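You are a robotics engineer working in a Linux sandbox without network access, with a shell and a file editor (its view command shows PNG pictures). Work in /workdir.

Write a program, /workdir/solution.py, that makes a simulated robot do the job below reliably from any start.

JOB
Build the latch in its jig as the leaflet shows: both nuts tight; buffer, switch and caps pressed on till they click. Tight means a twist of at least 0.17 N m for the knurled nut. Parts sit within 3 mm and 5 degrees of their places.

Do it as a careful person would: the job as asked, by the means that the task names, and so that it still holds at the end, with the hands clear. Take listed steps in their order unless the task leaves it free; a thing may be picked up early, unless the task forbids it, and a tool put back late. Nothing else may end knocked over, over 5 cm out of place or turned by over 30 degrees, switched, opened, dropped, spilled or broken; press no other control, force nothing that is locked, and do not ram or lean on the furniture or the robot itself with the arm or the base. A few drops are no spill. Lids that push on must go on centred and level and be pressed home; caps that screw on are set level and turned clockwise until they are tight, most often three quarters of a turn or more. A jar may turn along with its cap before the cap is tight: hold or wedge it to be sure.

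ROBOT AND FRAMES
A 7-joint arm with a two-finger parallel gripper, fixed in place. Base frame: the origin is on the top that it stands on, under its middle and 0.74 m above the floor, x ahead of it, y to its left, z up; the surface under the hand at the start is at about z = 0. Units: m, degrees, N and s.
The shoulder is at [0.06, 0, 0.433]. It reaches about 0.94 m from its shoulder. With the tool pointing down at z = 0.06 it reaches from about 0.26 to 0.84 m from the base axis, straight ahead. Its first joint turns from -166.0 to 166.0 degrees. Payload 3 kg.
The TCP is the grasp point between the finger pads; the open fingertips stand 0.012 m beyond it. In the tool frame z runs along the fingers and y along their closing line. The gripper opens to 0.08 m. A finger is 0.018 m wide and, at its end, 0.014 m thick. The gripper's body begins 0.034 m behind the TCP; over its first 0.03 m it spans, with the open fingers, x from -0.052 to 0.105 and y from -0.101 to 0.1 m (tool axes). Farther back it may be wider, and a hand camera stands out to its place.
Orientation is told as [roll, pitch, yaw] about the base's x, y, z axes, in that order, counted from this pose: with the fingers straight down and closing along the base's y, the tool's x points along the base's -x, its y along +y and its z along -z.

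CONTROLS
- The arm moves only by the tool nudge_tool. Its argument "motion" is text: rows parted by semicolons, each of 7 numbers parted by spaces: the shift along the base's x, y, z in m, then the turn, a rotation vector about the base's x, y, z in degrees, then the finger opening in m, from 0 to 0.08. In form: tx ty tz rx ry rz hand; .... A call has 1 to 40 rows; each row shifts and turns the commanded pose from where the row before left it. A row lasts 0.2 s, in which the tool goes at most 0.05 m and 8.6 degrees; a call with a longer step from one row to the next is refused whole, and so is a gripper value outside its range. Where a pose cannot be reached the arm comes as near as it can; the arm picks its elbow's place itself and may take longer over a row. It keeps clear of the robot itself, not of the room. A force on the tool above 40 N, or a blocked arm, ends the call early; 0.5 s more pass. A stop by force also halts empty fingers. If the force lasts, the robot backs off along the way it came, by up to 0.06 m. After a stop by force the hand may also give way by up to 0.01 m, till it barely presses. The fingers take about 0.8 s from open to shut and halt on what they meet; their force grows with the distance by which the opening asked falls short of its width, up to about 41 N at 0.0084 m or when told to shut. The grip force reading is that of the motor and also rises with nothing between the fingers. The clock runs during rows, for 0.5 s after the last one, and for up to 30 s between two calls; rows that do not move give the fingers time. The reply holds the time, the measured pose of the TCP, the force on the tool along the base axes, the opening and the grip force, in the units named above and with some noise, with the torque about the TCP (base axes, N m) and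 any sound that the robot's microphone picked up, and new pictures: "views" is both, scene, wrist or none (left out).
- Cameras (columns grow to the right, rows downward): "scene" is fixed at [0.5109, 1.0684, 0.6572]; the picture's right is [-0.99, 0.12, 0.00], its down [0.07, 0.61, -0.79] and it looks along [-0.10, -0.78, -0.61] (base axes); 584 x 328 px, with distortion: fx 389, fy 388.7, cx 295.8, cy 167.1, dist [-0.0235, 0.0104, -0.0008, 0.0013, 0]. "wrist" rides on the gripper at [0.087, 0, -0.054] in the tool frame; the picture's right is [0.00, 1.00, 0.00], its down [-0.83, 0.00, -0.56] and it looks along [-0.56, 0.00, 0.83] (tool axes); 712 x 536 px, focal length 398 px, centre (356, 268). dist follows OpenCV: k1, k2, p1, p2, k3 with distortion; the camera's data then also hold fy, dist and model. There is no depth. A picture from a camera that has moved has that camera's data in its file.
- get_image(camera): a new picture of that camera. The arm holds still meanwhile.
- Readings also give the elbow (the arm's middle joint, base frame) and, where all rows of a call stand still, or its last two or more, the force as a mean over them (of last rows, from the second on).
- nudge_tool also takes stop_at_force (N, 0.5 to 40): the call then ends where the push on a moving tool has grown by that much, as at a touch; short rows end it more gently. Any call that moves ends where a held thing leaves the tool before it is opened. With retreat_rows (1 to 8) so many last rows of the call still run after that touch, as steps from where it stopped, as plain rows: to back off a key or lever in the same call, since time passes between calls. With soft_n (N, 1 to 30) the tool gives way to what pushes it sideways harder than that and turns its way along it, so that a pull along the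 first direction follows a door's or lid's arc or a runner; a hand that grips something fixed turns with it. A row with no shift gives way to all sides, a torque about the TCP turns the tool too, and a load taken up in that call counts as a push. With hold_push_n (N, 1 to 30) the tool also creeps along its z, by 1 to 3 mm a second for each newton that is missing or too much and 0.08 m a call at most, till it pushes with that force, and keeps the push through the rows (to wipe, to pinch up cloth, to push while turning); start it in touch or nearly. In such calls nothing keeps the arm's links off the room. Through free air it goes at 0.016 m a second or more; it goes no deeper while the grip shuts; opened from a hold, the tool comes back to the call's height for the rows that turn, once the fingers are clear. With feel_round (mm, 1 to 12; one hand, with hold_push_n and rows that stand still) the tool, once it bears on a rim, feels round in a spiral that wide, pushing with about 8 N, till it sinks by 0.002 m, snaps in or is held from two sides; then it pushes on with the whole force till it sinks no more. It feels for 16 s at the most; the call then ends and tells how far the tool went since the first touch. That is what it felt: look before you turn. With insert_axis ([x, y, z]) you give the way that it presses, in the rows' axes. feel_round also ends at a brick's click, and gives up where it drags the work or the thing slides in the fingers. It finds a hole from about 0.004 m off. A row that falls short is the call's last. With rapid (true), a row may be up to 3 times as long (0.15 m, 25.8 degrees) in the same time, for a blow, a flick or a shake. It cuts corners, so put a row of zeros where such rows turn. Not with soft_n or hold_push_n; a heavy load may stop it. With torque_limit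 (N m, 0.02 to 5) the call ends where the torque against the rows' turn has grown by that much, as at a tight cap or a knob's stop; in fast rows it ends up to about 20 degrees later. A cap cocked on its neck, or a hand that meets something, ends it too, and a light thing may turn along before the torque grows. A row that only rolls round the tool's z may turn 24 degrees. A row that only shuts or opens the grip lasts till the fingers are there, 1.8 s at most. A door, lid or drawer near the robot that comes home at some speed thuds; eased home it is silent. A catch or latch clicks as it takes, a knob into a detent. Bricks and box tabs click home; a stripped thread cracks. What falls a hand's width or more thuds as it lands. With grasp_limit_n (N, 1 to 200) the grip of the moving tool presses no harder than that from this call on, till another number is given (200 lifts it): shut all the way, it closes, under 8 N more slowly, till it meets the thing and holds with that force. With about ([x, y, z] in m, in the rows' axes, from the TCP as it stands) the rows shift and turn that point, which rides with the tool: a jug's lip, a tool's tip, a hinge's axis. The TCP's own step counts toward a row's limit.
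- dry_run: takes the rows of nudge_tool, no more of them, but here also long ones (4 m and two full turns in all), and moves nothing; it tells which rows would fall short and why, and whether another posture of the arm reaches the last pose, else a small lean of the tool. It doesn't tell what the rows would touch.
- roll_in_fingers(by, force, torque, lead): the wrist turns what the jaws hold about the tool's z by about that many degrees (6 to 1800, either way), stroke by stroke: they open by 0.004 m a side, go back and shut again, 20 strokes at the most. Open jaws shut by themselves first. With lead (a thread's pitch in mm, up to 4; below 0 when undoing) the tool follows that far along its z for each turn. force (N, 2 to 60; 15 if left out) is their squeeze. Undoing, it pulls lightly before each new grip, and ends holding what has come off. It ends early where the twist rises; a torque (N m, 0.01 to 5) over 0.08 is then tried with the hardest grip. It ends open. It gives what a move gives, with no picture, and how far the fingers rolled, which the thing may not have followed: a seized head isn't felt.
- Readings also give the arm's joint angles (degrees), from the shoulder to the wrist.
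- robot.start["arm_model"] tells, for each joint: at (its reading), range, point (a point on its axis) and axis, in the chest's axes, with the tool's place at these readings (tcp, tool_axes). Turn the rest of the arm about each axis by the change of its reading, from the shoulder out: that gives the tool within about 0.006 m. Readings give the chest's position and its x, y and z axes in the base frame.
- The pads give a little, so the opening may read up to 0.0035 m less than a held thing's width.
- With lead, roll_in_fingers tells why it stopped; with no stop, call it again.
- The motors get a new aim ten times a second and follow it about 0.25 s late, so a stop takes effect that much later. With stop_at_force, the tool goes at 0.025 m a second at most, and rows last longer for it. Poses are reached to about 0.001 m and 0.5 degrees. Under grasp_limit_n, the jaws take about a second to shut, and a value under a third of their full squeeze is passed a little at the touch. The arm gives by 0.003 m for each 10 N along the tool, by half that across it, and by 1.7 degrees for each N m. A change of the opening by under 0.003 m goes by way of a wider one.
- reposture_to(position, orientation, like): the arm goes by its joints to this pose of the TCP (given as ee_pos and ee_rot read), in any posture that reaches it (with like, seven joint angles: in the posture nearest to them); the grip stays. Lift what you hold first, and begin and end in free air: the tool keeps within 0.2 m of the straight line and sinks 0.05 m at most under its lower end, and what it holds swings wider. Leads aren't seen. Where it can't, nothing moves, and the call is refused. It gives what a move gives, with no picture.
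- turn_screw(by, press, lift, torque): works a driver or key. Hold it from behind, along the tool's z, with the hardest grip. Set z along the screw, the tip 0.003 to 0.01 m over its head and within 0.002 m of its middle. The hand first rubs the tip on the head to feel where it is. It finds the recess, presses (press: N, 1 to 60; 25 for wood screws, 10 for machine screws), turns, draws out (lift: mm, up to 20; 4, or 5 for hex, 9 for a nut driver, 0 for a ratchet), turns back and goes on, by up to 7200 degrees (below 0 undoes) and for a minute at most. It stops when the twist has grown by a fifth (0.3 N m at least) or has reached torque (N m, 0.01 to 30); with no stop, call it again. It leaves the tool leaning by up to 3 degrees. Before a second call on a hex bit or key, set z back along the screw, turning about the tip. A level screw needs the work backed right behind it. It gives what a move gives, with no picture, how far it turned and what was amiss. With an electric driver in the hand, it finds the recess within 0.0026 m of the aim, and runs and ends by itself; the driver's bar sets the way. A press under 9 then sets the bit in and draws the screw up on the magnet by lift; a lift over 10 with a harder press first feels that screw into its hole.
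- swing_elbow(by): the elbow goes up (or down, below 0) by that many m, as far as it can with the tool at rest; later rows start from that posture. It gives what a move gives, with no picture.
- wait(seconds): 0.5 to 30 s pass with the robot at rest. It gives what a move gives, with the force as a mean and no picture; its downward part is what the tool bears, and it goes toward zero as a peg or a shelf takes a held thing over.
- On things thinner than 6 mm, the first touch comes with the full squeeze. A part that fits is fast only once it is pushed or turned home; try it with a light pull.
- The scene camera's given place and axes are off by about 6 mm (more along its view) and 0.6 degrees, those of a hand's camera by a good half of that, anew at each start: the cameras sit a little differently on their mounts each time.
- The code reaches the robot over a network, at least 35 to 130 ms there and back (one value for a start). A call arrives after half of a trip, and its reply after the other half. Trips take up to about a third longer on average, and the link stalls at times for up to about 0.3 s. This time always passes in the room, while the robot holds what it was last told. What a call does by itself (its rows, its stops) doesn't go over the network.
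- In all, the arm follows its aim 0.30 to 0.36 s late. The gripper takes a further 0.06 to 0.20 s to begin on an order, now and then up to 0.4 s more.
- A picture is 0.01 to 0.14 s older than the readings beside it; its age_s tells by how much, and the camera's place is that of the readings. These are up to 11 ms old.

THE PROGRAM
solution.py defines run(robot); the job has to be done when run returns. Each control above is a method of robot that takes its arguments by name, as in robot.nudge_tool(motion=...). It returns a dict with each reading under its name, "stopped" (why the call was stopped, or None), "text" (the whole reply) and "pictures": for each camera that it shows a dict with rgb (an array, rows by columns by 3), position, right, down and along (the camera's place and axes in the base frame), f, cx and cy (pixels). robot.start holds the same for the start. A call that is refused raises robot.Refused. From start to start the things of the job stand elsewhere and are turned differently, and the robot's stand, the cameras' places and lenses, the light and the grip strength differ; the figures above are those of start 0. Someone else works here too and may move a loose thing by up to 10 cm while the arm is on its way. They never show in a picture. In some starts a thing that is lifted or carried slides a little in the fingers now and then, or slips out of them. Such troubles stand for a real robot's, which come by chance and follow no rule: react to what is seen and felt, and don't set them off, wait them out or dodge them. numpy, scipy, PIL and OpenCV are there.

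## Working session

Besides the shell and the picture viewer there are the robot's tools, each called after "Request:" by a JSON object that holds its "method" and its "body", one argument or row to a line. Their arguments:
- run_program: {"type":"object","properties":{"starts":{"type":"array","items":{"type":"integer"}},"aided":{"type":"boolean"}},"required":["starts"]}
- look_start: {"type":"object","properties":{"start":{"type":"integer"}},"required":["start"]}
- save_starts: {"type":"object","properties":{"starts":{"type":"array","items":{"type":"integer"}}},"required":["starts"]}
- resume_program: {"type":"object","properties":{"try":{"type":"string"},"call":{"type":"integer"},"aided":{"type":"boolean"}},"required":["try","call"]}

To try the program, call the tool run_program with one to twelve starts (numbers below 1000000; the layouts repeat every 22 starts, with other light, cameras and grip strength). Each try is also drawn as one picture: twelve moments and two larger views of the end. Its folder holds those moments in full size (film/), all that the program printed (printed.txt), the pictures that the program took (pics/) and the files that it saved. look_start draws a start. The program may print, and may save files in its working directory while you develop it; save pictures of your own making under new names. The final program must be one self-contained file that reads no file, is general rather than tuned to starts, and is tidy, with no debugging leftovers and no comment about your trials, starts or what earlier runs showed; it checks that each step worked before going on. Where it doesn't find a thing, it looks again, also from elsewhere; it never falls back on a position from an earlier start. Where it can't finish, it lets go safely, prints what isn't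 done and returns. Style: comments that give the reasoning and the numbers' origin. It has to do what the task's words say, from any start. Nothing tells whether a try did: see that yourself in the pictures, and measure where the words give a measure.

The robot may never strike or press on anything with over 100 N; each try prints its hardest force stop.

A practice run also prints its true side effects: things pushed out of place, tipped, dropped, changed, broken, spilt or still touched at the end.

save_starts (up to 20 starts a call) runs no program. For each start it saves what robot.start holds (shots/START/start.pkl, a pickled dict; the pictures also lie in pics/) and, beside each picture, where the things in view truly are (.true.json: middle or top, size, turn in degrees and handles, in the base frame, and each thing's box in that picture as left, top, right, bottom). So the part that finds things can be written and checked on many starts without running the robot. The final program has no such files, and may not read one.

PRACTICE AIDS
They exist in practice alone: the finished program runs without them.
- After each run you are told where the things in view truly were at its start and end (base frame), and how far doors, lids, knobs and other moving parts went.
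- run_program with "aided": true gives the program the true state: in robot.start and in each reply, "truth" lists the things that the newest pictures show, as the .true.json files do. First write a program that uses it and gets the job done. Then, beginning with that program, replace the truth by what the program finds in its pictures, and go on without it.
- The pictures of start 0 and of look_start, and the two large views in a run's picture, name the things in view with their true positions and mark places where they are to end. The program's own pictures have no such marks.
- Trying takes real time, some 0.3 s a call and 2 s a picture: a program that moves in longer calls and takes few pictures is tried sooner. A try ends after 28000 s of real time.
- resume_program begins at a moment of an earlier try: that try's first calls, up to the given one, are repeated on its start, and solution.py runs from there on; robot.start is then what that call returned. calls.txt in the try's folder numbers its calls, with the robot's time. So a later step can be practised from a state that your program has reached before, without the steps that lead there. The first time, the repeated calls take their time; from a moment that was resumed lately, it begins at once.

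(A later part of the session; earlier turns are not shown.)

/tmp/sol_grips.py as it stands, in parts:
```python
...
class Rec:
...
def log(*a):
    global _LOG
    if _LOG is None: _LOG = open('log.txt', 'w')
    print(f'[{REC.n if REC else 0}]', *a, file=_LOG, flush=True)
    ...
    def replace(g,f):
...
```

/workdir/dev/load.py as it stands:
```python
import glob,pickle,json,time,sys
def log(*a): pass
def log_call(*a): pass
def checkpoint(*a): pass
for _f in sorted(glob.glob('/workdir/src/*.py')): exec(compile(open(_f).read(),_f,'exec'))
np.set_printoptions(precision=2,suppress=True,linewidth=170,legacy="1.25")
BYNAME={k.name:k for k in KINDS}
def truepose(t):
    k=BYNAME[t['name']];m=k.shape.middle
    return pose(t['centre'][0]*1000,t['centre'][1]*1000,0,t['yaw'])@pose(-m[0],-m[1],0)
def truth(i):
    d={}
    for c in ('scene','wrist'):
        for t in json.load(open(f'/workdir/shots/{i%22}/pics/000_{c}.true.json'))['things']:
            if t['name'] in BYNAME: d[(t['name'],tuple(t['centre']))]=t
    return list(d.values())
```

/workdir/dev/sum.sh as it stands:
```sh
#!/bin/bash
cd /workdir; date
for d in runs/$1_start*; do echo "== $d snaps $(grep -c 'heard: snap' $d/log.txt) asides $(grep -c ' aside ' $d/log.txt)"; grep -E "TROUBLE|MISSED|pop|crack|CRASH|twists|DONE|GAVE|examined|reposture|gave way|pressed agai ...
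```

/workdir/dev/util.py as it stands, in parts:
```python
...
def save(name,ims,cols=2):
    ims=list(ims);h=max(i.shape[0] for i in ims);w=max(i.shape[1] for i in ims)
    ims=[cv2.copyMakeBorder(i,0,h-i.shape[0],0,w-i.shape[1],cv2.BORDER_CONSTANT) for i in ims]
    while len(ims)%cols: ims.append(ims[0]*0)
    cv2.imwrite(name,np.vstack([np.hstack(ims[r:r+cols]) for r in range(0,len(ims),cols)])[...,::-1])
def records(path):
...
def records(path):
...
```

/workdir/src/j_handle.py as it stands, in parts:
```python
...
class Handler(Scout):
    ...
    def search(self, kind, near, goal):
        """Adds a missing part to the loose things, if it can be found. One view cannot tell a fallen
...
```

Request:
{"method": "run_program", "body": {
  "starts": [1015,90,91,76,77,78,79,80]
}}

```text
start 1015: the program ran to its end; ended at 1118 s after 576 calls; force stops 0; side effects: none; picture: runs/059_start1015/film.png
truly, at the start (base frame, m): back plate middle [0.133, 0.764, 0.019], turned -87.0 degrees; forked claw middle [0.147, 0.239, 0.005], turned -65.0 degrees; pawl middle [0.014, 0.233, 0.014], turned 120.0 degrees; flanged bush middle [0.01, 0.662, 0.01], turned -176.0 degrees; coil spring middle [0.335, 0.354, 0.004], turned -68.0 degrees; spacer sleeve middle [0.103, 0.623, 0.01], turned 18.0 degrees; flanged bush middle [0.228, 0.644, 0.01], turned 56.0 degrees; coil spring middle [0.049, 0.548, 0.004], turned 116.0 degrees; spacer sleeve middle [0.349, 0.569, 0.01], turned -11.0 degrees; cover plate middle [0.287, 0.474, 0.01], turned 91.0 degrees; release lever middle [0.097, 0.374, 0.011], turned 152.0 degrees; rubber buffer middle [0.046, 0.497, 0.008], turned -35.0 degrees; sensor switch middle [0.053, 0.633, 0.008], turned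 178.0 degrees; knurled nut middle [-0.085, 0.379, 0.008], turned 147.0 degrees; push cap middle [-0.031, 0.527, 0.007], turned -102.0 degrees; knurled nut middle [0.422, 0.119, 0.008], turned 55.0 degrees
truly, at the end (base frame, m): back plate middle [0.18, 0.5, 0.039], turned -90.0 degrees; forked claw middle [0.174, 0.516, 0.029], turned -91.0 degrees; pawl middle [0.181, 0.474, 0.039], turned -90.0 degrees; spacer sleeve middle [0.189, 0.561, 0.033], turned 33.0 degrees; cover plate middle [0.18, 0.5, 0.053], turned -90.0 degrees; release lever middle [0.193, 0.463, 0.056], turned -91.0 degrees; sensor switch middle [0.163, 0.556, 0.031], turned 90.0 degrees; knurled nut middle [0.166, 0.44, 0.053], turned 81.0 degrees; push cap middle [0.186, 0.47, 0.057], turned -153.0 degrees; knurled nut middle [0.189, 0.561, 0.053], turned 87.0 degrees; push cap middle [0.182, 0.528, 0.054], turned 147.0 degrees; leaflet middle [0.497, 0.489, 0.133], turned -96.0 degrees

start 90: the program ran to its end; ended at 1214 s after 648 calls; force stops 0; side effects: none; picture: runs/059_start90/film.png
truly, at the start (base frame, m): back plate middle [0.793, 0.396, 0.019], turned 132.0 degrees; forked claw middle [0.15, 0.23, 0.005], turned 23.0 degrees; pawl middle [0.179, -0.083, 0.014], turned -67.0 degrees; flanged bush middle [0.486, 0.4, 0.01], turned -152.0 degrees; coil spring middle [0.27, 0.161, 0.004], turned -96.0 degrees; spacer sleeve middle [0.394, 0.118, 0.01], turned 129.0 degrees; flanged bush middle [0.703, 0.336, 0.01], turned -148.0 degrees; coil spring middle [0.344, 0.126, 0.004], turned -130.0 degrees; spacer sleeve middle [0.46, 0.338, 0.01], turned 97.0 degrees; cover plate middle [0.406, 0.007, 0.01], turned 61.0 degrees; release lever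 middle [0.379, -0.152, 0.011], turned 14.0 degrees; rubber buffer middle [0.341, 0.321, 0.008], turned -168.0 degrees; sensor switch middle [0.533, 0.492, 0.008], turned -115.0 degrees; knurled nut middle [0.368, 0.268, 0.008], turned -3.0 degrees; push cap middle [0.643, 0.238, 0.007], turned 138.0 degrees; knurled nut middle [0.284, 0.276, 0.008], turned -80.0 degrees
truly, at the end (base frame, m): back plate middle [0.481, 0.226, 0.039], turned -135.0 degrees; forked claw middle [0.489, 0.241, 0.029], turned -135.0 degrees; pawl middle [0.464, 0.207, 0.039], turned -134.0 degrees; cover plate middle [0.481, 0.227, 0.053], turned -135.0 degrees; release lever middle [0.465, 0.191, 0.056], turned -134.0 degrees; sensor switch middle [0.509, 0.278, 0.031], turned -136.0 degrees; knurled nut middle [0.531, 0.263, 0.053], turned -39.0 degrees; push cap middle [0.502, 0.245, 0.054], turned 173.0 degrees; knurled nut middle [0.43, 0.193, 0.053], turned -134.0 degrees; push cap middle [0.464, 0.201, 0.057], turned -97.0 degrees; leaflet middle [0.694, 0.011, 0.133], turned -132.0 degrees

start 91: the program ran to its end; ended at 479 s after 262 calls; force stops 2, the hardest at 42 N; side effects: none; picture: runs/059_start91/film.png
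truly, at the start (base frame, m): back plate middle [0.133, 0.764, 0.019], turned -87.0 degrees; forked claw middle [0.147, 0.239, 0.005], turned -65.0 degrees; pawl middle [0.014, 0.233, 0.014], turned 120.0 degrees; flanged bush middle [0.01, 0.662, 0.01], turned -176.0 degrees; coil spring middle [0.335, 0.354, 0.004], turned -68.0 degrees; spacer sleeve middle [0.103, 0.623, 0.01], turned 18.0 degrees; flanged bush middle [0.228, 0.644, 0.01], turned 56.0 degrees; coil spring middle [0.049, 0.548, 0.004], turned 116.0 degrees; spacer sleeve middle [0.349, 0.569, 0.01], turned -11.0 degrees; cover plate middle [0.287, 0.474, 0.01], turned 91.0 degrees; release lever middle [0.097, 0.374, 0.011], turned 152.0 degrees; rubber buffer middle [0.046, 0.497, 0.008], turned -35.0 degrees; sensor switch middle [0.053, 0.633, 0.008], turned 178.0 degrees; knurled nut middle [-0.085, 0.379, 0.008], turned 147.0 degrees; push cap middle [-0.031, 0.527, 0.007], turned -102.0 degrees; knurled nut middle [0.422, 0.119, 0.008], turned 55.0 degrees
truly, at the end (base frame, m): back plate middle [0.028, 0.522, 0.023], turned -78.0 degrees; forked claw middle [0.147, 0.239, 0.005], turned -65.0 degrees; pawl middle [0.014, 0.233, 0.014], turned 120.0 degrees; flanged bush middle [0.01, 0.662, 0.01], turned -176.0 degrees; coil spring middle [0.335, 0.354, 0.004], turned -68.0 degrees; spacer sleeve middle [0.103, 0.623, 0.01], turned 18.0 degrees; flanged bush middle [0.228, 0.644, 0.01], turned 56.0 degrees; coil spring middle [0.052, 0.566, 0.004], turned 116.0 degrees; spacer sleeve middle [0.349, 0.569, 0.01], turned -11.0 degrees; cover plate middle [0.287, 0.474, 0.01], turned 91.0 degrees; release lever middle [0.097, 0.374, 0.011], turned 152.0 degrees; rubber buffer middle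 [0.044, 0.53, 0.019], turned -49.0 degrees; sensor switch middle [0.001, 0.574, 0.013], turned 101.0 degrees; knurled nut middle [-0.085, 0.379, 0.008], turned 147.0 degrees; push cap middle [-0.031, 0.527, 0.007], turned -102.0 degrees; knurled nut middle [0.422, 0.119, 0.008], turned 55.0 degrees
gave up the rubber buffer could not be put in its place

start 76: the program ran to its end; ended at 1042 s after 565 calls; force stops 0; side effects: none; picture: runs/059_start76/film.png
truly, at the start (base frame, m): back plate middle [0.745, 0.217, 0.019], turned 70.0 degrees; forked claw middle [0.586, 0.02, 0.005], turned -145.0 degrees; pawl middle [0.376, 0.172, 0.014], turned 31.0 degrees; flanged bush middle [0.443, 0.243, 0.01], turned -110.0 degrees; coil spring middle [0.251, -0.164, 0.004], turned -178.0 degrees; spacer sleeve middle [0.48, 0.197, 0.01], turned -150.0 degrees; flanged bush middle [0.418, 0.316, 0.01], turned -90.0 degrees; coil spring middle [0.516, 0.008, 0.004], turned 163.0 degrees; spacer sleeve middle [0.502, 0.253, 0.01], turned -104.0 degrees; cover plate middle [0.33, -0.221, 0.01], turned -122.0 degrees; release lever middle [0.278, 0.035, 0.011], turned 149.0 degrees; rubber buffer middle [0.431, 0.077, 0.008], turned -58.0 degrees; sensor switch middle [0.685, 0.37, 0.008], turned 32.0 degrees; knurled nut middle [0.274, 0.181, 0.008], turned -93.0 degrees; push cap middle [0.378, 0.098, 0.007], turned -57.0 degrees; knurled nut middle [0.285, -0.056, 0.008], turned -160.0 degrees
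truly, at the end (base frame, m): back plate middle [0.552, 0.155, 0.039], turned -135.0 degrees; forked claw middle [0.559, 0.171, 0.029], turned -135.0 degrees; pawl middle [0.534, 0.137, 0.039], turned -135.0 degrees; cover plate middle [0.552, 0.155, 0.053], turned -135.0 degrees; release lever middle [0.536, 0.12, 0.056], turned -134.0 degrees; sensor switch middle [0.58, 0.207, 0.031], turned 46.0 degrees; knurled nut middle [0.5, 0.122, 0.053], turned -147.0 degrees; push cap middle [0.573, 0.174, 0.054], turned -82.0 degrees; knurled nut middle [0.601, 0.192, 0.053], turned -162.0 degrees; push cap middle [0.535, 0.13, 0.057], turned 26.0 degrees; leaflet middle [0.747, -0.074, 0.133], turned -140.0 degrees

start 77: the program ran to its end; ended at 1077 s after 583 calls; force stops 0; side effects: none; picture: runs/059_start77/film.png
truly, at the start (base frame, m): back plate middle [0.384, 0.69, 0.019], turned -48.0 degrees; forked claw middle [0.201, 0.253, 0.005], turned 175.0 degrees; pawl middle [0.185, 0.153, 0.014], turned -9.0 degrees; flanged bush middle [0.194, 0.583, 0.01], turned -139.0 degrees; coil spring middle [0.278, 0.053, 0.004], turned 3.0 degrees; spacer sleeve middle [0.18, 0.461, 0.01], turned -1.0 degrees; flanged bush middle [0.088, 0.502, 0.01], turned -108.0 degrees; coil spring middle [0.086, 0.421, 0.004], turned 128.0 degrees; spacer sleeve middle [0.275, 0.598, 0.01], turned -132.0 degrees; cover plate middle [0.363, 0.172, 0.01], turned -88.0 degrees; release lever middle [0.336, -0.07, 0.011], turned 57.0 degrees; rubber buffer middle [0.174, 0.366, 0.008], turned -151.0 degrees; sensor switch middle [0.352, 0.556, 0.008], turned 175.0 degrees; knurled nut middle [0.387, 0.431, 0.008], turned 15.0 degrees; push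 cap middle [0.454, 0.402, 0.007], turned -69.0 degrees; knurled nut middle [0.411, -0.005, 0.008], turned -60.0 degrees
truly, at the end (base frame, m): back plate middle [0.28, 0.4, 0.039], turned -90.0 degrees; forked claw middle [0.274, 0.416, 0.029], turned -91.0 degrees; pawl middle [0.281, 0.375, 0.039], turned -90.0 degrees; spacer sleeve middle [0.289, 0.462, 0.033], turned 4.0 degrees; cover plate middle [0.28, 0.4, 0.053], turned -90.0 degrees; release lever middle [0.294, 0.364, 0.056], turned -90.0 degrees; sensor switch middle [0.263, 0.456, 0.031], turned 90.0 degrees; knurled nut middle [0.289, 0.461, 0.053], turned -4.0 degrees; push cap middle [0.282, 0.428, 0.054], turned 34.0 degrees; knurled nut middle [0.267, 0.34, 0.053], turned -30.0 degrees; push cap middle [0.286, 0.37, 0.057], turned -88.0 degrees; leaflet middle [0.585, 0.374, 0.133], turned -90.0 degrees

start 78: the program ran to its end; ended at 1243 s after 662 calls; force stops 0; side effects: none; picture: runs/059_start78/film.png
truly, at the start (base frame, m): back plate middle [0.551, 0.529, 0.019], turned 169.0 degrees; forked claw middle [0.312, 0.323, 0.005], turned 31.0 degrees; pawl middle [0.407, 0.351, 0.014], turned 60.0 degrees; flanged bush middle [0.613, 0.083, 0.01], turned 15.0 degrees; coil spring middle [0.669, 0.127, 0.004], turned 40.0 degrees; spacer sleeve middle [0.544, 0.322, 0.01], turned 27.0 degrees; flanged bush middle [0.614, 0.189, 0.01], turned -21.0 degrees; coil spring middle [0.284, -0.063, 0.004], turned -8.0 degrees; spacer sleeve middle [0.774, 0.325, 0.01], turned -100.0 degrees; cover plate middle [0.439, 0.071, 0.01], turned 148.0 degrees; release lever middle [0.215, 0.169, 0.011], turned -79.0 degrees; rubber buffer middle [0.528,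 0.374, 0.008], turned -2.0 degrees; sensor switch middle [0.518, 0.29, 0.008], turned -159.0 degrees; knurled nut middle [0.588, 0.049, 0.008], turned -132.0 degrees; push cap middle [0.578, 0.108, 0.007], turned 58.0 degrees; knurled nut middle [0.362, -0.197, 0.008], turned 32.0 degrees
truly, at the end (base frame, m): back plate middle [0.552, 0.226, 0.039], turned -135.0 degrees; forked claw middle [0.559, 0.242, 0.029], turned -136.0 degrees; pawl middle [0.535, 0.208, 0.039], turned -137.0 degrees; cover plate middle [0.552, 0.227, 0.053], turned -136.0 degrees; release lever middle [0.535, 0.191, 0.056], turned -137.0 degrees; knurled nut middle [0.5, 0.193, 0.053], turned -142.0 degrees; push cap middle [0.573, 0.245, 0.054], turned 43.0 degrees; knurled nut middle [0.602, 0.263, 0.053], turned 66.0 degrees; push cap middle [0.535, 0.201, 0.057], turned 176.0 degrees; leaflet middle [0.774, 0.021, 0.133], turned -136.0 degrees

start 79: the program ran to its end; ended at 1138 s after 614 calls; force stops 0; side effects: none; picture: runs/059_start79/film.png
truly, at the start (base frame, m): back plate middle [0.248, 0.321, 0.019], turned 152.0 degrees; forked claw middle [0.649, 0.124, 0.005], turned -162.0 degrees; pawl middle [0.866, 0.231, 0.014], turned -27.0 degrees; flanged bush middle [0.337, 0.133, 0.01], turned -35.0 degrees; coil spring middle [0.472, 0.327, 0.004], turned -75.0 degrees; flanged bush middle [0.296, 0.168, 0.01], turned -90.0 degrees; coil spring middle [0.572, 0.319, 0.004], turned -40.0 degrees; spacer sleeve middle [0.389, 0.053, 0.01], turned -7.0 degrees; cover plate middle [0.697, 0.267, 0.01], turned -17.0 degrees; release lever middle [0.855, 0.144, 0.011], turned -94.0 degrees; rubber buffer middle [0.287, 0.214,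 0.008], turned 102.0 degrees; sensor switch middle [0.365, 0.337, 0.008], turned -55.0 degrees; knurled nut middle [0.816, 0.065, 0.008], turned 157.0 degrees; push cap middle [0.743, 0.1, 0.007], turned 34.0 degrees; knurled nut middle [0.534, 0.042, 0.008], turned -32.0 degrees; push cap middle [0.296, 0.112, 0.007], turned 50.0 degrees
truly, at the end (base frame, m): back plate middle [0.45, 0.23, 0.039], turned 0.0 degrees; forked claw middle [0.434, 0.225, 0.029], turned 1.0 degrees; pawl middle [0.476, 0.232, 0.039], turned -3.0 degrees; cover plate middle [0.45, 0.23, 0.053], turned 0.0 degrees; release lever middle [0.486, 0.244, 0.056], turned -3.0 degrees; knurled nut middle [0.389, 0.239, 0.053], turned 159.0 degrees; push cap middle [0.48, 0.236, 0.057], turned 24.0 degrees; knurled nut middle [0.51, 0.217, 0.053], turned -42.0 degrees; push cap middle [0.422, 0.232, 0.054], turned 40.0 degrees; leaflet middle [0.479, 0.549, 0.133], turned 7.0 degrees

start 80: the program ran to its end; ended at 1204 s after 618 calls; force stops 0; side effects: none; picture: runs/059_start80/film.png
truly, at the start (base frame, m): back plate middle [0.288, 0.321, 0.019], turned 17.0 degrees; forked claw middle [0.517, 0.074, 0.005], turned -71.0 degrees; pawl middle [0.711, 0.054, 0.014], turned 27.0 degrees; flanged bush middle [0.302, 0.178, 0.01], turned -127.0 degrees; coil spring middle [0.629, 0.198, 0.004], turned 73.0 degrees; spacer sleeve middle [0.448, 0.133, 0.01], turned 73.0 degrees; flanged bush middle [0.392, 0.102, 0.01], turned 141.0 degrees; coil spring middle [0.4, 0.182, 0.004], turned -145.0 degrees; spacer sleeve middle [0.559, 0.165, 0.01], turned 98.0 degrees; cover plate middle [0.721, 0.326, 0.01], turned -22.0 degrees; release lever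 middle [0.763, 0.166, 0.011], turned -69.0 degrees; rubber buffer middle [0.26, 0.035, 0.008], turned -77.0 degrees; sensor switch middle [0.563, 0.363, 0.008], turned -140.0 degrees; knurled nut middle [0.6, 0.078, 0.008], turned -154.0 degrees; push cap middle [0.691, 0.16, 0.007], turned 115.0 degrees; knurled nut middle [0.862, 0.249, 0.008], turned 174.0 degrees
truly, at the end (base frame, m): back plate middle [0.5, 0.28, 0.039], turned 0.0 degrees; forked claw middle [0.483, 0.274, 0.029], turned 1.0 degrees; pawl middle [0.526, 0.281, 0.039], turned 0.0 degrees; cover plate middle [0.5, 0.28, 0.053], turned -1.0 degrees; release lever middle [0.536, 0.293, 0.056], turned 1.0 degrees; sensor switch middle [0.444, 0.263, 0.031], turned 180.0 degrees; knurled nut middle [0.439, 0.289, 0.053], turned -153.0 degrees; push cap middle [0.472, 0.282, 0.054], turned 110.0 degrees; knurled nut middle [0.56, 0.267, 0.053], turned 161.0 degrees; push cap middle [0.53, 0.286, 0.057], turned -81.0 degrees; leaflet middle [0.4, 0.584, 0.133], turned 15.0 degrees
```

```bash
cd /workdir && bash dev/sum.sh 059 | grep -v "^\[.*twists 0.[23]" | cut -c1-160 | head -70; sed -n 1,75p runs/059_start91/log.txt | cut -c1-210
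```

```text
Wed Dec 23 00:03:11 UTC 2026
== runs/059_start1015 snaps 4 asides 3
[2] reposture [50.1, -51.8, 70.1, 158.0, 57.0, 61.7, 73.6] [ 354.06  114.73  300.9  -114.63    0.      0.  ]
[3] refused reposture_to it found no way there; nothing moved
[3] reposture [50.1, -51.8, 70.1, 158.0, 57.0, 61.7, 73.6] [ 354.06  114.73  300.9  -114.63    0.      0.  ]
[4]    stopped: the arm was blocked (arm near the robot's body); the commanded pose is now the measured one
[4] reposture [54.0, -59.6, 56.3, 116.2, -25.1, 86.2, 20.6] [381.57 119.62 726.8  -42.22 -72.74  10.39]
[5] refused reposture_to it found no way there; nothing moved
[5] reposture [54.0, -59.6, 56.3, 116.2, -25.1, 86.2, 20.6] [381.57 119.62 726.8  -42.22 -72.74  10.39]
[6] reposture [103.8, -42.9, 41.7, 81.9, -145.4, 52.6, 50.4] [ 373.44 -164.47 1199.8   194.47   44.95 -174.2 ]
[410] examined knurled nut [-92. 377.   8.] 3 (array([-85.17, 378.67,   7.45]), 0, 0.72, True)
[571] DONE 1112.7
== runs/059_start76 snaps 4 asides 3
[560] DONE 1036.7
== runs/059_start77 snaps 4 asides 2
[382] examined knurled nut [109.  12.   8.] 0 None
[393] examined knurled nut [409.  -9.   8.] 3 (array([410.81,  -5.21,   7.45]), 0, 0.68, True)
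[578] DONE 1072.6
== runs/059_start78 snaps 4 asides 5
[39] examined back plate [551. 529.  19.] 3 (array([551.02, 529.17,  18.6 ]), 0, 0.69, True)
[49] TROUBLE a part slipped out of the fingers [570.  308.3  62.8] 0.1 
[59] examined back plate [569. 311.  62.] 3 (array([557.83, 461.43,  18.6 ]), 0, 0.64, True)
[657] DONE 1238.2
== runs/059_start79 snaps 4 asides 5
[81] TROUBLE the rubber buffer did not click [445.4 244.1  39. ] 13.100000000000001 
[609] DONE 1132.9
== runs/059_start80 snaps 4 asides 2
[90] TROUBLE a part slipped out of the fingers [440.3  47.9  48.9] 0.0 
[98] examined rubber buffer [440.  48.  49.] 3 (array([441.51,  47.57,   7.7 ]), 0, 0.74, True)
[155] TROUBLE a part slipped out of the fingers [510.3 184.9  66.2] 0.1 
[163] examined forked claw [510. 184.  66.] 3 (array([518.26,  97.61,   4.4 ]), 0, 0.77, True)
[270]    gave way [-5.2 -5.8] [-0.9, -2.6, 4.0]
[271]    gave way [-0.9 -2.6] [-0.1, -2.6, 4.6]
[272]    gave way [-0.1 -2.6] [-1.4, -0.5, 3.2]
[290]    gave way [7.2 5.8] [1.3, 2.9, -3.9]
[291]    gave way [1.3 2.9] [0.3, 0.1, -2.8]
[414] examined knurled nut [868. 247.   8.] 3 (array([862.47, 248.46,   7.45]), 0, 0.7, True)
[430] reposture [11.2, -16.7, 21.4, 148.6, 8.2, 47.1, -177.8] [419.76  32.43 349.9  171.57  -0.01  -0.1 ]
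[613] DONE 1198.8
== runs/059_start90 snaps 4 asides 4
[51] examined back plate [ 76. -25.  19.] 0 None
[57] examined back plate [793. 395.  19.] 3 (array([792.81, 395.27,  18.6 ]), 0, 0.61, True)
[67] TROUBLE the back plate does not sit in the fingers as it should [503.5 244.1  80.9] 5.8999999999999995 
[86] examined back plate [318. 416.  19.] 3 (array([356.09, 441.98,  18.6 ]), 0, 0.65, True)
[643] DONE 1208.9
== runs/059_start91 snaps 1 asides 1
[77] TROUBLE the rubber buffer did not click [196.3 504.7  40.2] 12.9 
[93] examined rubber buffer [ 66. 481.   7.] 3 (array([ 66.63, 481.22,  16.83]), 0, 0.73, False)
[98] MISSED rubber buffer [ 1.31 -1.03  9.8 ] 22.2
[105] examined rubber buffer [ 67. 481.  17.] 3 (array([ 66.49, 481.21,  17.  ]), 0, 0.72, False)
[109]    stopped: stopped in row 4: the force on the tool passed its limit at 40 N (the readings are from after the stop); the commanded pose is now the measure
[109] TROUBLE the arm was stopped on its way: stopped in row 4: the force on the tool passed its limit at 40 N (the readings are from after the stop); the comma
[116] MISSED rubber buffer [ 1.37 -0.81  9.53] 22.3
[123] examined rubber buffer [ 66. 484.  17.] 3 (array([ 61.86, 489.94,  17.46]), 0, 0.74, False)
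[128] MISSED rubber buffer [0.92 0.64 9.67] 22.0
[136] examined rubber buffer [ 62. 490.  17.] 3 (array([ 61.74, 489.96,  16.91]), 0, 0.69, False)
[142] MISSED rubber buffer [-0.34 -0.18 22.43] 23.400000000000002
[149] examined rubber buffer [ 62. 492.  17.] 3 (array([ 59.81, 495.5 ,  17.19]), 4, 0.73, False)
[154] MISSED rubber buffer [ 0.28 -0.64 10.31] 21.4
[162] examined rubber buffer [ 60. 495.  17.] 3 (array([ 59.83, 495.52,  17.25]), 4, 0.72, False)
[167] MISSED rubber buffer [-0.59 -1.08  9.8 ] 22.0
[175] examined rubber buffer [ 60. 496.  17.] 3 (array([ 51.62, 507.9 ,  17.9 ]), 4, 0.72, False)
[180] MISSED rubber buffer [-1.15 -0.81 10.22] 21.7
[187] examined rubber buffer [ 51. 507.  18.] 3 (array([ 51.49, 507.22,  17.97]), 4, 0.75, False)
[192] MISSED rubber buffer [-0.73  0.35  9.78] 21.6
[199] examined rubber buffer [ 52. 508.  18.] 3 (array([ 50.  , 508.83,  18.06]), 0, 0.72, False)
[205] MISSED rubber buffer [-0.44  0.4  22.59] 22.4
[212] examined rubber buffer [ 48. 509.  18.] 3 (array([ 51.09, 509.81,  17.91]), 4, 0.74, False)
[217] MISSED rubber buffer [-0.31 -1.01  9.81] 22.1
[224] examined rubber buffer [ 51. 510.  18.] 3 (array([ 48.66, 511.01,  18.31]), 0, 0.74, False)
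[28] jig [179.97 500.31   0.  ] -89.91593317889053 [-0.5  -0.27 -1.89] [-0.39 -0.64 -0.15]
[28] [('push cap', [-31.0, 527.0], 0.87), ('push cap', [144.0, 643.0], 0.93), ('coil spring', [49.0, 549.0], 0.86), ('release lever', [97.0, 375.0], 0.93), ('pawl', [15.0, 234.0], 0.85), ('forked claw', [147.0,
[28] checkpoint survey
[30] approach back plate False True [761.04  82.36  17.    11.11  -0.     0.  ] 3.0 11.0 [76.9, 69.5, 8.8, 60.2, -10.7, 51.2, -6.9]
[30]   seen back plate [-0.41 -0.27  0.  ] [ 0.   -0.   -0.07] 0.89
[32] approach back plate True True [760.68  82.39  17.    11.01  -0.    -0.  ] 3.0 11.0 [77.2, 73.0, 8.6, 57.3, -10.8, 50.4, -7.0]
[32]   seen back plate [-0.1  -0.22  0.  ] [ 0.   0.  -0.1] 0.89
[33]   at grasp [ 0.39  0.59 -1.4 ] None
[34] shut 2.8 3.0 40.2 [0.7, 0.4, 0.3] middle [-11.42  27.89  -3.06] moved [ 0.21 -0.13  0.  ] [ 0.   -0.   -0.18] 0.67
[37]   grip 2.8 [0. 0. 0.] moved [ 0.08 -0.15 -0.87] [ 0.68  0.07 -0.1 ] 0.8
[37] over [510.85  73.19  34.79  16.83   0.43   0.15] early 0.0 room 2.7 [66.5, 38.4, 4.5, 129.3, -13.7, 12.7, -6.7]
[39] seat err [-0.74 -0.22  0.81] [ 0.22 -0.05  0.18] [0.3, 0.9, -2.8] height 0.8
[39] checkpoint seat back plate
[42] placed back plate [ 0.39 -0.46] 0.04 like 0.71 77.0
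[42] checkpoint back plate
[44] approach sensor switch False True [633.15  90.59  15.    -2.77   0.    -0.  ] 24 32.0 [83.2, 47.7, 7.3, 104.0, -11.2, 29.2, 10.0]
[44]   seen sensor switch [-0.44 -0.07 -0.  ] [ 0.   -0.    0.24] 0.91
[46] approach sensor switch True True [633.08  90.63  15.    -2.57  -0.    -0.  ] 24 32.0 [83.6, 53.9, 6.5, 100.1, -11.8, 26.8, 10.2]
[46]   seen sensor switch [0.07 0.64 0.  ] [ 0.    0.   -0.27] 0.91
[47]   at grasp [-2.09 -0.08 -0.3 ] None
[48]   corrected [ 0.31 -0.18  1.  ] None
[49] shut 23.4 24 40.5 [1.1, -0.5, -0.6] middle [-0.22  0.36  6.68] moved [0.49 0.23 0.  ] [-0.  -0.   0.7] 0.89
[52]   grip 23.4 [0. 0. 0.] moved [ 0.11 -0.04 -0.13] [-0.03  0.41  0.21] 0.85
[52]   plate [ 0.42 -0.2 ] 0.05 0.78 537
[52] over [564.94  79.54  38.95 -79.82  -0.3    0.18] early 0.0 room 3.0 [90.2, 40.1, -9.0, 119.4, 16.1, 21.8, 68.6]
[54]    heard: snap
[54] seat err [0.36 0.24 0.05] [0.23 0.06 0.08] [2.2, -0.5, 0.9] height 0.1
[54] checkpoint seat sensor switch
[58] placed sensor switch [-0.29 -0.16] -0.49 like 0.76 105.8
[58] checkpoint sensor switch
[60] approach rubber buffer False True [497.75  91.34  18.5  -71.34   0.     0.  ] 14 22.0 [97.1, 34.2, -4.0, 133.3, 10.3, 12.6, 63.6]
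[60]   seen rubber buffer [-0.06  0.32  0.  ] [ 0. -0.  0.] 0.97
[62] approach rubber buffer True True [498.08  91.35  18.5  -71.35  -0.     0.  ] 14 22.0 [95.7, 42.4, -2.4, 129.4, 10.9, 8.4, 63.0]
[62]   seen rubber buffer [0.15 0.19 0.  ] [ 0. -0.  0.] 0.98
[63]   at grasp [-1.23  0.47 -0.3 ] None
[64] shut 12.9 14 40.1 [0.3, -0.4, 0.3] middle [-0.53  0.21 11.07] moved [1.08 1.06 0.  ] [-0.  0. -0.] 0.85
[67]   grip 12.9 [ 0.   -0.25  1.  ] moved [ 0.02  0.06 -0.2 ] [0.2  0.91 0.  ] 0.88
[67]   plate [ 0.26 -0.16] 0.24 0.81 581
[67] over [521.99  74.87  41.57 -74.54  -0.9   -0.34] early 0.0 room 0.5 [84.4, 35.8, -7.2, 128.5, 15.0, 16.4, 63.9]
[69] seat err [0.11 0.61 6.83] [-0.18 -0.15 -0.12] [1.1, 0.0, 0.6] height 6.8
[69] checkpoint seat rubber buffer
[70]   grip 12.9 [0. 0. 0.] moved [ 0.02 -0.07  0.06] [0.08 0.16 0.  ] 0.78
[71]    stopped: stopped in row 3: it sank and bears again, or is held from two sides; the commanded pose is now the measured one
[71] felt err (tool axes) [ 0.86  0.92 -1.44] height 1.4
[72] press 8 42.800000000000004 [0.1, -2.9, 6.4] False
[73] press 12 42.2 [-1.1, -6.3, 13.3] False
[74] press 16 41.7 [0.0, -6.0, 15.3] False
[75] press 22 40.699999999999996 [0.2, -9.3, 22.1] False
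[76] press 28 40.199999999999996 [0.6, -10.2, 27.1] False
[77] TROUBLE the rubber buffer did not click [196.3 504.7  40.2] 12.9 
[77] checkpoint trouble
[81]   grip 12.9 [ 0.   -1.75  0.  ] moved [ 0.    0.09 -1.79] [-0.05 -0.16  0.  ] 0.95
[82] aside rubber buffer lean 0 [480.46  89.35  16.54 -90.18  -0.95  -0.11] [ 0.77  0.97 10.46] [-1.0, -0.2, -1.4]
[87] approach rubber buffer False True [481.28  89.12  18.2  -69.98   0.     0.  ] 14 22.0 [94.2, 33.2, -3.4, 136.2, 9.2, 10.7, 63.1]
[87]   seen rubber buffer [1.03 1.27 0.  ] [ 0. -0.  0.] 0.36
[93]   stray rubber buffer (array([196.79, 504.14,  30.7 ]), 0, 0.06)
[93]   stray rubber buffer (array([ 66.7 , 481.39,  16.77]), 4, 0.73)
[93] examined rubber buffer [ 66. 481.   7.] 3 (array([ 66.63, 481.22,  16.83]), 0, 0.73, False)
[95] approach rubber buffer False True [479.83  89.29  27.63 154.42   0.    -0.  ] 14 22.0 [54.6, 36.7, 27.0, 133.2, -51.0, 20.5, -117.7]
[95]   seen rubber buffer [-0.16  0.1   0.03] [ 1.13  0.34 -0.01] 0.9
[97] approach rubber buffer True True [479.71  89.3   27.64 154.39   0.35  -1.12] 14 22.0 [60.6, 43.9, 19.4, 129.0, -58.9, 15.0, -111.0]
[97]   seen rubber buffer [ 0.1 -0.5 -0. ] [1.32 0.32 0.17] 0.86
[98]   at grasp [ 1.31 -1.03  9.8 ] stopped in row 5: the force on the tool changed by as much as was asked; the commanded pose now lies on the row's line, as far along as the tool got
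[98] MISSED rubber buffer [ 1.31 -1.03  9.8 ] 22.2
[105]   stray rubber buffer (array([196.79, 504.14,  30.7 ]), 0, 0.06)
[105]   stray rubber buffer (array([ 66.55, 481.35,  17.03]), 3, 0.72)
[105] examined rubber buffer [ 67. 481.  17.] 3 (array([ 66.49, 481.21,  17.  ]), 0, 0.72, False)
[107] approach rubber buffer False True [481.97  89.06  27.8  -63.18   0.    -0.  ] 14 22.0 [93.1, 31.6, -2.7, 136.6, 7.4, 12.0, 57.5]
[107]   seen rubber buffer [0.2  0.07 0.02] [1.24 0.26 0.24] 1.06
[109]    stopped: stopped in row 4: the force on the tool passed its limit at 40 N (the readings are from after the stop); the commanded pose is now the measured one
[109] TROUBLE the arm was stopped on its way: stopped in row 4: the force on the tool passed its limit at 40 N (the readings are from after the stop); the commanded pose is now the measured one [ 67.6 480.6  51
[109] checkpoint trouble
[113] approach rubber buffer False True [481.82  89.03  27.83 -62.91   0.28  -1.23] 14 22.0 [92.6, 31.6, -2.2, 137.5, 7.7, 10.0, 57.1]
[113]   seen rubber buffer [-0.98  1.95  0.02] [ 0.91  0.16 -0.37] 1.06
[115] approach rubber buffer True True [483.57  89.14  27.86 -63.39   0.44  -2.14] 14 22.0 [91.5, 39.9, -0.7, 134.3, 8.5, 3.7, 56.8]
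```

```bash
cd /workdir && cat > /tmp/t.py <<'E'
import glob,re
for f in sorted(glob.glob('runs/0[345]*/log.txt')):
    L=open(f).read().split('\n')
    for i,l in enumerate(L):
        if 'checkpoint seat rubber buffer' in l:
            j=i
            while '] over' not in L[j]: j-=1
            k=i
            while not re.search('placed|TROUBLE',L[k]) and k<len(L)-1: k+=1
            s=[]
            for x in L[j:k+1]:
                if '] over' in x: m=re.search(r'over \[(.*?)\].*room (\S+)',x); v=m.group(1).split(); s.append(f'z{v[2]} spin{float(v[3]):.0f} room{m.group(2)}')
                elif 'seat err' in x: s.append('seat'+re.search(r'err (\[.*?\])',x).group(1).replace('  ',' '))
                elif 'felt' in x: s.append('felt'+re.search(r'(\[[-\d. ]+\]) height',x).group(1))
                elif 'snap' in x: s.append('SNAP')
                elif '] press ' in x: m=re.search(r'press (\d+) (\S+) (\[.*\])',x); s.append(f'{m.group(1)}:{float(m.group(2)):.1f}{m.group(3)}'.replace(' ',''))
                elif 'TROUBLE' in x: s.append('TROUBLE')
            print(f[5:-8],*s)
E
python3 /tmp/t.py | cut -c1-270
```

```text
030_start50 z40.78 spin-60 room0.4 seat[-1.11 0.73 7.72] SNAP felt[-0.72  0.43  0.68]
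031_start46 z41.05 spin-71 room0.4 seat[-0.24 0.54 7.65] SNAP felt[ 0.27 -0.21 -0.35]
031_start56 z42.12 spin-68 room1.4 seat[-0.3  0.45 7.28] SNAP felt[-0.82 -0.39  1.71]
031_start57 z40.31 spin48 room0.1 seat[0.55 0.47 6.89] SNAP felt[-0.44 -0.38  1.11]
031_start58 z42.09 spin56 room0.8 SNAP seat[-0.58 0.38 -0.39]
031_start59 z42.51 spin-83 room0.7 seat[-0.43 -0.09 7.29] SNAP felt[-1.27 -0.2   0.4 ]
031_start60 z41.81 spin56 room0.8 seat[0.68 0.01 6.59] SNAP felt[-0.35 -0.19  0.41]
031_start61 z41.19 spin-79 room1.2 SNAP seat[ 0.38 -1.02 -0.69]
031_start62 z41.88 spin-71 room1.3 seat[0.4 0.17 7.02] SNAP felt[-1.44 -0.6   0.87]
034_start63 z41.93 spin-61 room-0.2 seat[ 0.54 -0.64 6.77] felt[-0.12 -0.66 -3.76] 8:42.3[-0.5,1.3,5.9] SNAP 12:41.8[-0.8,0.7,11.1]
034_start64 z41.56 spin120 room1.0 seat[-0.23 0.49 6.64] SNAP felt[-0.33 -0.19  0.35]
034_start65 z41.38 spin-73 room0.7 seat[1.74 0.31 7.42] SNAP felt[-1.59 -0.89  1.38]
034_start66 z42.93 spin-84 room0.9 seat[ 1.06 -0.63 6.57] SNAP felt[-0.52 -0.36  0.43]
034_start67 z40.31 spin-65 room0.2 seat[0.1 0.88 7.79] SNAP felt[-0.94 -0.44  0.33]
034_start68 z41.74 spin-77 room1.1 seat[ 0.44 -0.51 6.46] SNAP felt[-0.82  0.01  0.63]
034_start70 z40.82 spin51 room0.6 seat[-0.9 -0.45 7.68] felt[-0.05  0.   -0.08] 8:40.9[-2.6,0.1,6.6] 12:40.7[-3.1,-2.2,10.9] SNAP 16:40.2[-5.0,-0.8,15.7]
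048_start1015 z42.02 spin106 room1.3 seat[-0.17 0.2  6.78] SNAP felt[-0.27 -0.01  0.62]
048_start63 z41.81 spin-62 room0.8 seat[-0.29 0.05 7.09] SNAP felt[-1.67 -0.66  0.91]
048_start69 z43.42 spin105 room0.7 seat[-0.75 -0.49 7.08] SNAP felt[0.05 0.48 0.92]
048_start71 z40.21 spin58 room-0.3 seat[-0.33 0.12 6.89] SNAP felt[-2.26 -0.12  2.31]
048_start72 z40.73 spin-55 room0.1 seat[ 1.26 -0.16 6.87] SNAP felt[-1.42 -0.23  0.63]
048_start73 z40.35 spin-64 room-0.1 seat[ 0.37 -0.9  6.05] SNAP felt[-0.34 -0.23  0.64]
048_start74 z41.94 spin-54 room-0.2 seat[ 1.01 0.25 11.06] felt[ 1.45  0.05 -0.05] 8:41.9[-1.7,-0.1,9.4] 12:41.7[-2.4,-1.3,13.5] 16:41.3[-3.4,-0.7,16.4] SNAP 22:41.0[-5.6,-0.9,20.1]
048_start75 z40.97 spin-66 room0.5 seat[0.13 0.02 7.73] SNAP felt[-1.48 -0.55  0.26]
059_start1015 z42.51 spin-74 room-0.3 seat[0.07 0.15 6.99] felt[-0.13 -1.19 -5.8 ] 8:46.5[-0.1,-2.9,6.6] 12:44.1[-1.0,-3.8,9.9] 16:42.2[-2.0,-4.3,14.5] 22:42.1[-2.2,-7.3,21.2] SNAP 28:41.7[-2.9,-10.3,28.9]
059_start76 z42.2 spin-66 room1.5 seat[-0.35 0.55 7.3 ] SNAP felt[-1.11  0.31  0.91]
059_start77 z40.18 spin-65 room-0.4 seat[-0.12 0.25 7.52] SNAP felt[-0.78  0.01  0.98]
059_start78 z41.14 spin-68 room0.7 seat[0.15 1.  6.56] SNAP felt[-2.44  0.16  1.74]
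059_start79 z41.04 spin53 room1.0 seat[-1.35 0.56 6.96] felt[ 1.74  2.61 -6.16] 8:47.1[-2.1,-2.1,8.9] 12:46.9[-3.2,-1.5,10.7] 16:46.8[-2.4,-2.4,15.5] 22:44.5[-1.7,-4.4,19.9] 28:39.1[2.6,0.5,21.5] TROUBLE
059_start79 z41.22 spin53 room0.8 seat[0.77 1.48 5.38] SNAP felt[-1.96 -0.81  0.8 ]
059_start80 z42.21 spin56 room1.3 seat[0.28 0.6 5.99] SNAP felt[-1.02 -0.78  0.9 ]
059_start90 z42.34 spin-72 room0.5 seat[ 0.64 -1.1  5.66] SNAP felt[-1.3   0.31  0.93]
059_start91 z41.57 spin-75 room0.5 seat[0.11 0.61 6.83] felt[ 0.86  0.92 -1.44] 8:42.8[0.1,-2.9,6.4] 12:42.2[-1.1,-6.3,13.3] 16:41.7[0.0,-6.0,15.3] 22:40.7[0.2,-9.3,22.1] 28:40.2[0.6,-10.2,27.1] TROUBLE
```

```bash
cd /workdir && cat > /tmp/a.py <<'E'
exec(open('/workdir/dev/util.py').read())
R=records('059_start91')
fs=[]
for i in range(66,88):
    n,kw,r=R[i]
    if isinstance(r,dict) and 'ee_pos' in r:
        print(i,n,{k:(v if k!='motion' else (v.count(';')+1)) for k,v in kw.items()},r.get('ee_pos'),r.get('force'),r.get('wrist_torque'),r.get('grip_width'),(r.get('stopped') or '')[:40],[l for l in r['text'].split('\n') if 'heard' in l])
    if isinstance(r,dict) and r.get('pictures'): fs.append((i,r['pictures']['wrist']['file']))
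print(fs)
save('pics/u3.png',[cv2.imread(f)[...,::-1] for i,f in fs[:4]])
E
OMP_NUM_THREADS=1 python3 /tmp/a.py
```

```text
67 nudge_tool {'motion': 7, 'views': 'wrist'} [0.1953, 0.5039, 0.0889] [-0.5, -0.6, -0.2] [0.0, 0.01, -0.03] 0.0129  []
68 nudge_tool {'motion': 13, 'views': 'none', 'stop_at_force': 4.0} [0.1968, 0.505, 0.0551] [-0.4, 0.2, 0.1] [-0.02, -0.07, -0.02] 0.0129  []
69 nudge_tool {'motion': 18, 'views': 'none', 'stop_at_force': 4.0} [0.1964, 0.5045, 0.0488] [1.1, 0.0, 0.6] [0.0, -0.01, -0.01] 0.0129 stopped in row 10: the force on the tool []
71 nudge_tool {'motion': 3, 'views': 'none', 'hold_push_n': 15, 'feel_round': 3, 'insert_axis': [0, 0, -1]} [0.1954, 0.5048, 0.0434] [2.0, 0.0, 0.9] [-0.02, 0.04, 0.01] 0.0129 stopped in row 3: it sank and bears agai []
72 nudge_tool {'motion': 6, 'views': 'none', 'hold_push_n': 8} [0.1954, 0.5048, 0.0432] [0.1, -2.9, 6.4] [-0.08, 0.07, 0.01] 0.0129  []
73 nudge_tool {'motion': 6, 'views': 'none', 'hold_push_n': 12} [0.1953, 0.5047, 0.0426] [-1.1, -6.3, 13.3] [-0.06, 0.12, -0.02] 0.0129  []
74 nudge_tool {'motion': 6, 'views': 'none', 'hold_push_n': 16} [0.1956, 0.5047, 0.0421] [0.0, -6.0, 15.3] [-0.11, 0.13, 0.02] 0.0129  []
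75 nudge_tool {'motion': 6, 'views': 'none', 'hold_push_n': 22} [0.1962, 0.5048, 0.0411] [0.2, -9.3, 22.1] [-0.08, 0.1, 0.05] 0.0129  []
76 nudge_tool {'motion': 6, 'views': 'none', 'hold_push_n': 28} [0.1963, 0.5048, 0.0406] [0.6, -10.2, 27.1] [-0.11, 0.11, 0.12] 0.0129  []
77 nudge_tool {'motion': 1, 'views': 'none'} [0.1963, 0.5047, 0.0406] [4.8, -4.3, 11.0] [-0.1, 0.03, 0.12] 0.0129  []
78 nudge_tool {'motion': 1, 'views': 'none'} [0.1962, 0.5047, 0.0406] [4.9, -5.2, 10.7] [-0.08, 0.05, 0.11] 0.0129  []
79 nudge_tool {'motion': 14, 'views': 'none'} [0.195, 0.5043, 0.0915] [0.1, -0.2, -3.1] [0.02, -0.05, 0.03] 0.0129  []
81 nudge_tool {'motion': 6, 'views': 'wrist'} [0.0642, 0.4809, 0.0468] [-0.5, -0.2, -2.4] [-0.01, -0.02, 0.01] 0.0129  []
82 nudge_tool {'motion': 10, 'views': 'none', 'stop_at_force': 4.0} [0.0662, 0.4814, 0.0274] [-1.0, -0.2, -1.4] [0.01, 0.03, 0.01] 0.0129 stopped in row 10: the force on the tool []
83 nudge_tool {'motion': 1, 'views': 'none'} [0.0662, 0.4814, 0.0275] [0.3, -0.9, 0.1] [0.04, -0.02, -0.01] 0.0219  []
84 nudge_tool {'motion': 2, 'views': 'none'} [0.066, 0.4824, 0.031] [-0.2, 0.2, -0.6] [0.03, 0.01, 0.03] 0.0219  []
85 nudge_tool {'motion': 3, 'views': 'none'} [0.0666, 0.4809, 0.0607] [-0.3, -0.2, 0.2] [0.02, 0.03, -0.01] 0.0219  []
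87 nudge_tool {'motion': 5, 'views': 'wrist'} [0.0672, 0.4818, 0.0839] [0.2, -0.3, -0.2] [-0.02, 0.0, -0.03] 0.0219  []
[(67, 'runs/059_start91/im0067w.jpg'), (70, 'runs/059_start91/im0070w.jpg'), (81, 'runs/059_start91/im0081w.jpg'), (87, 'runs/059_start91/im0087w.jpg')]
```

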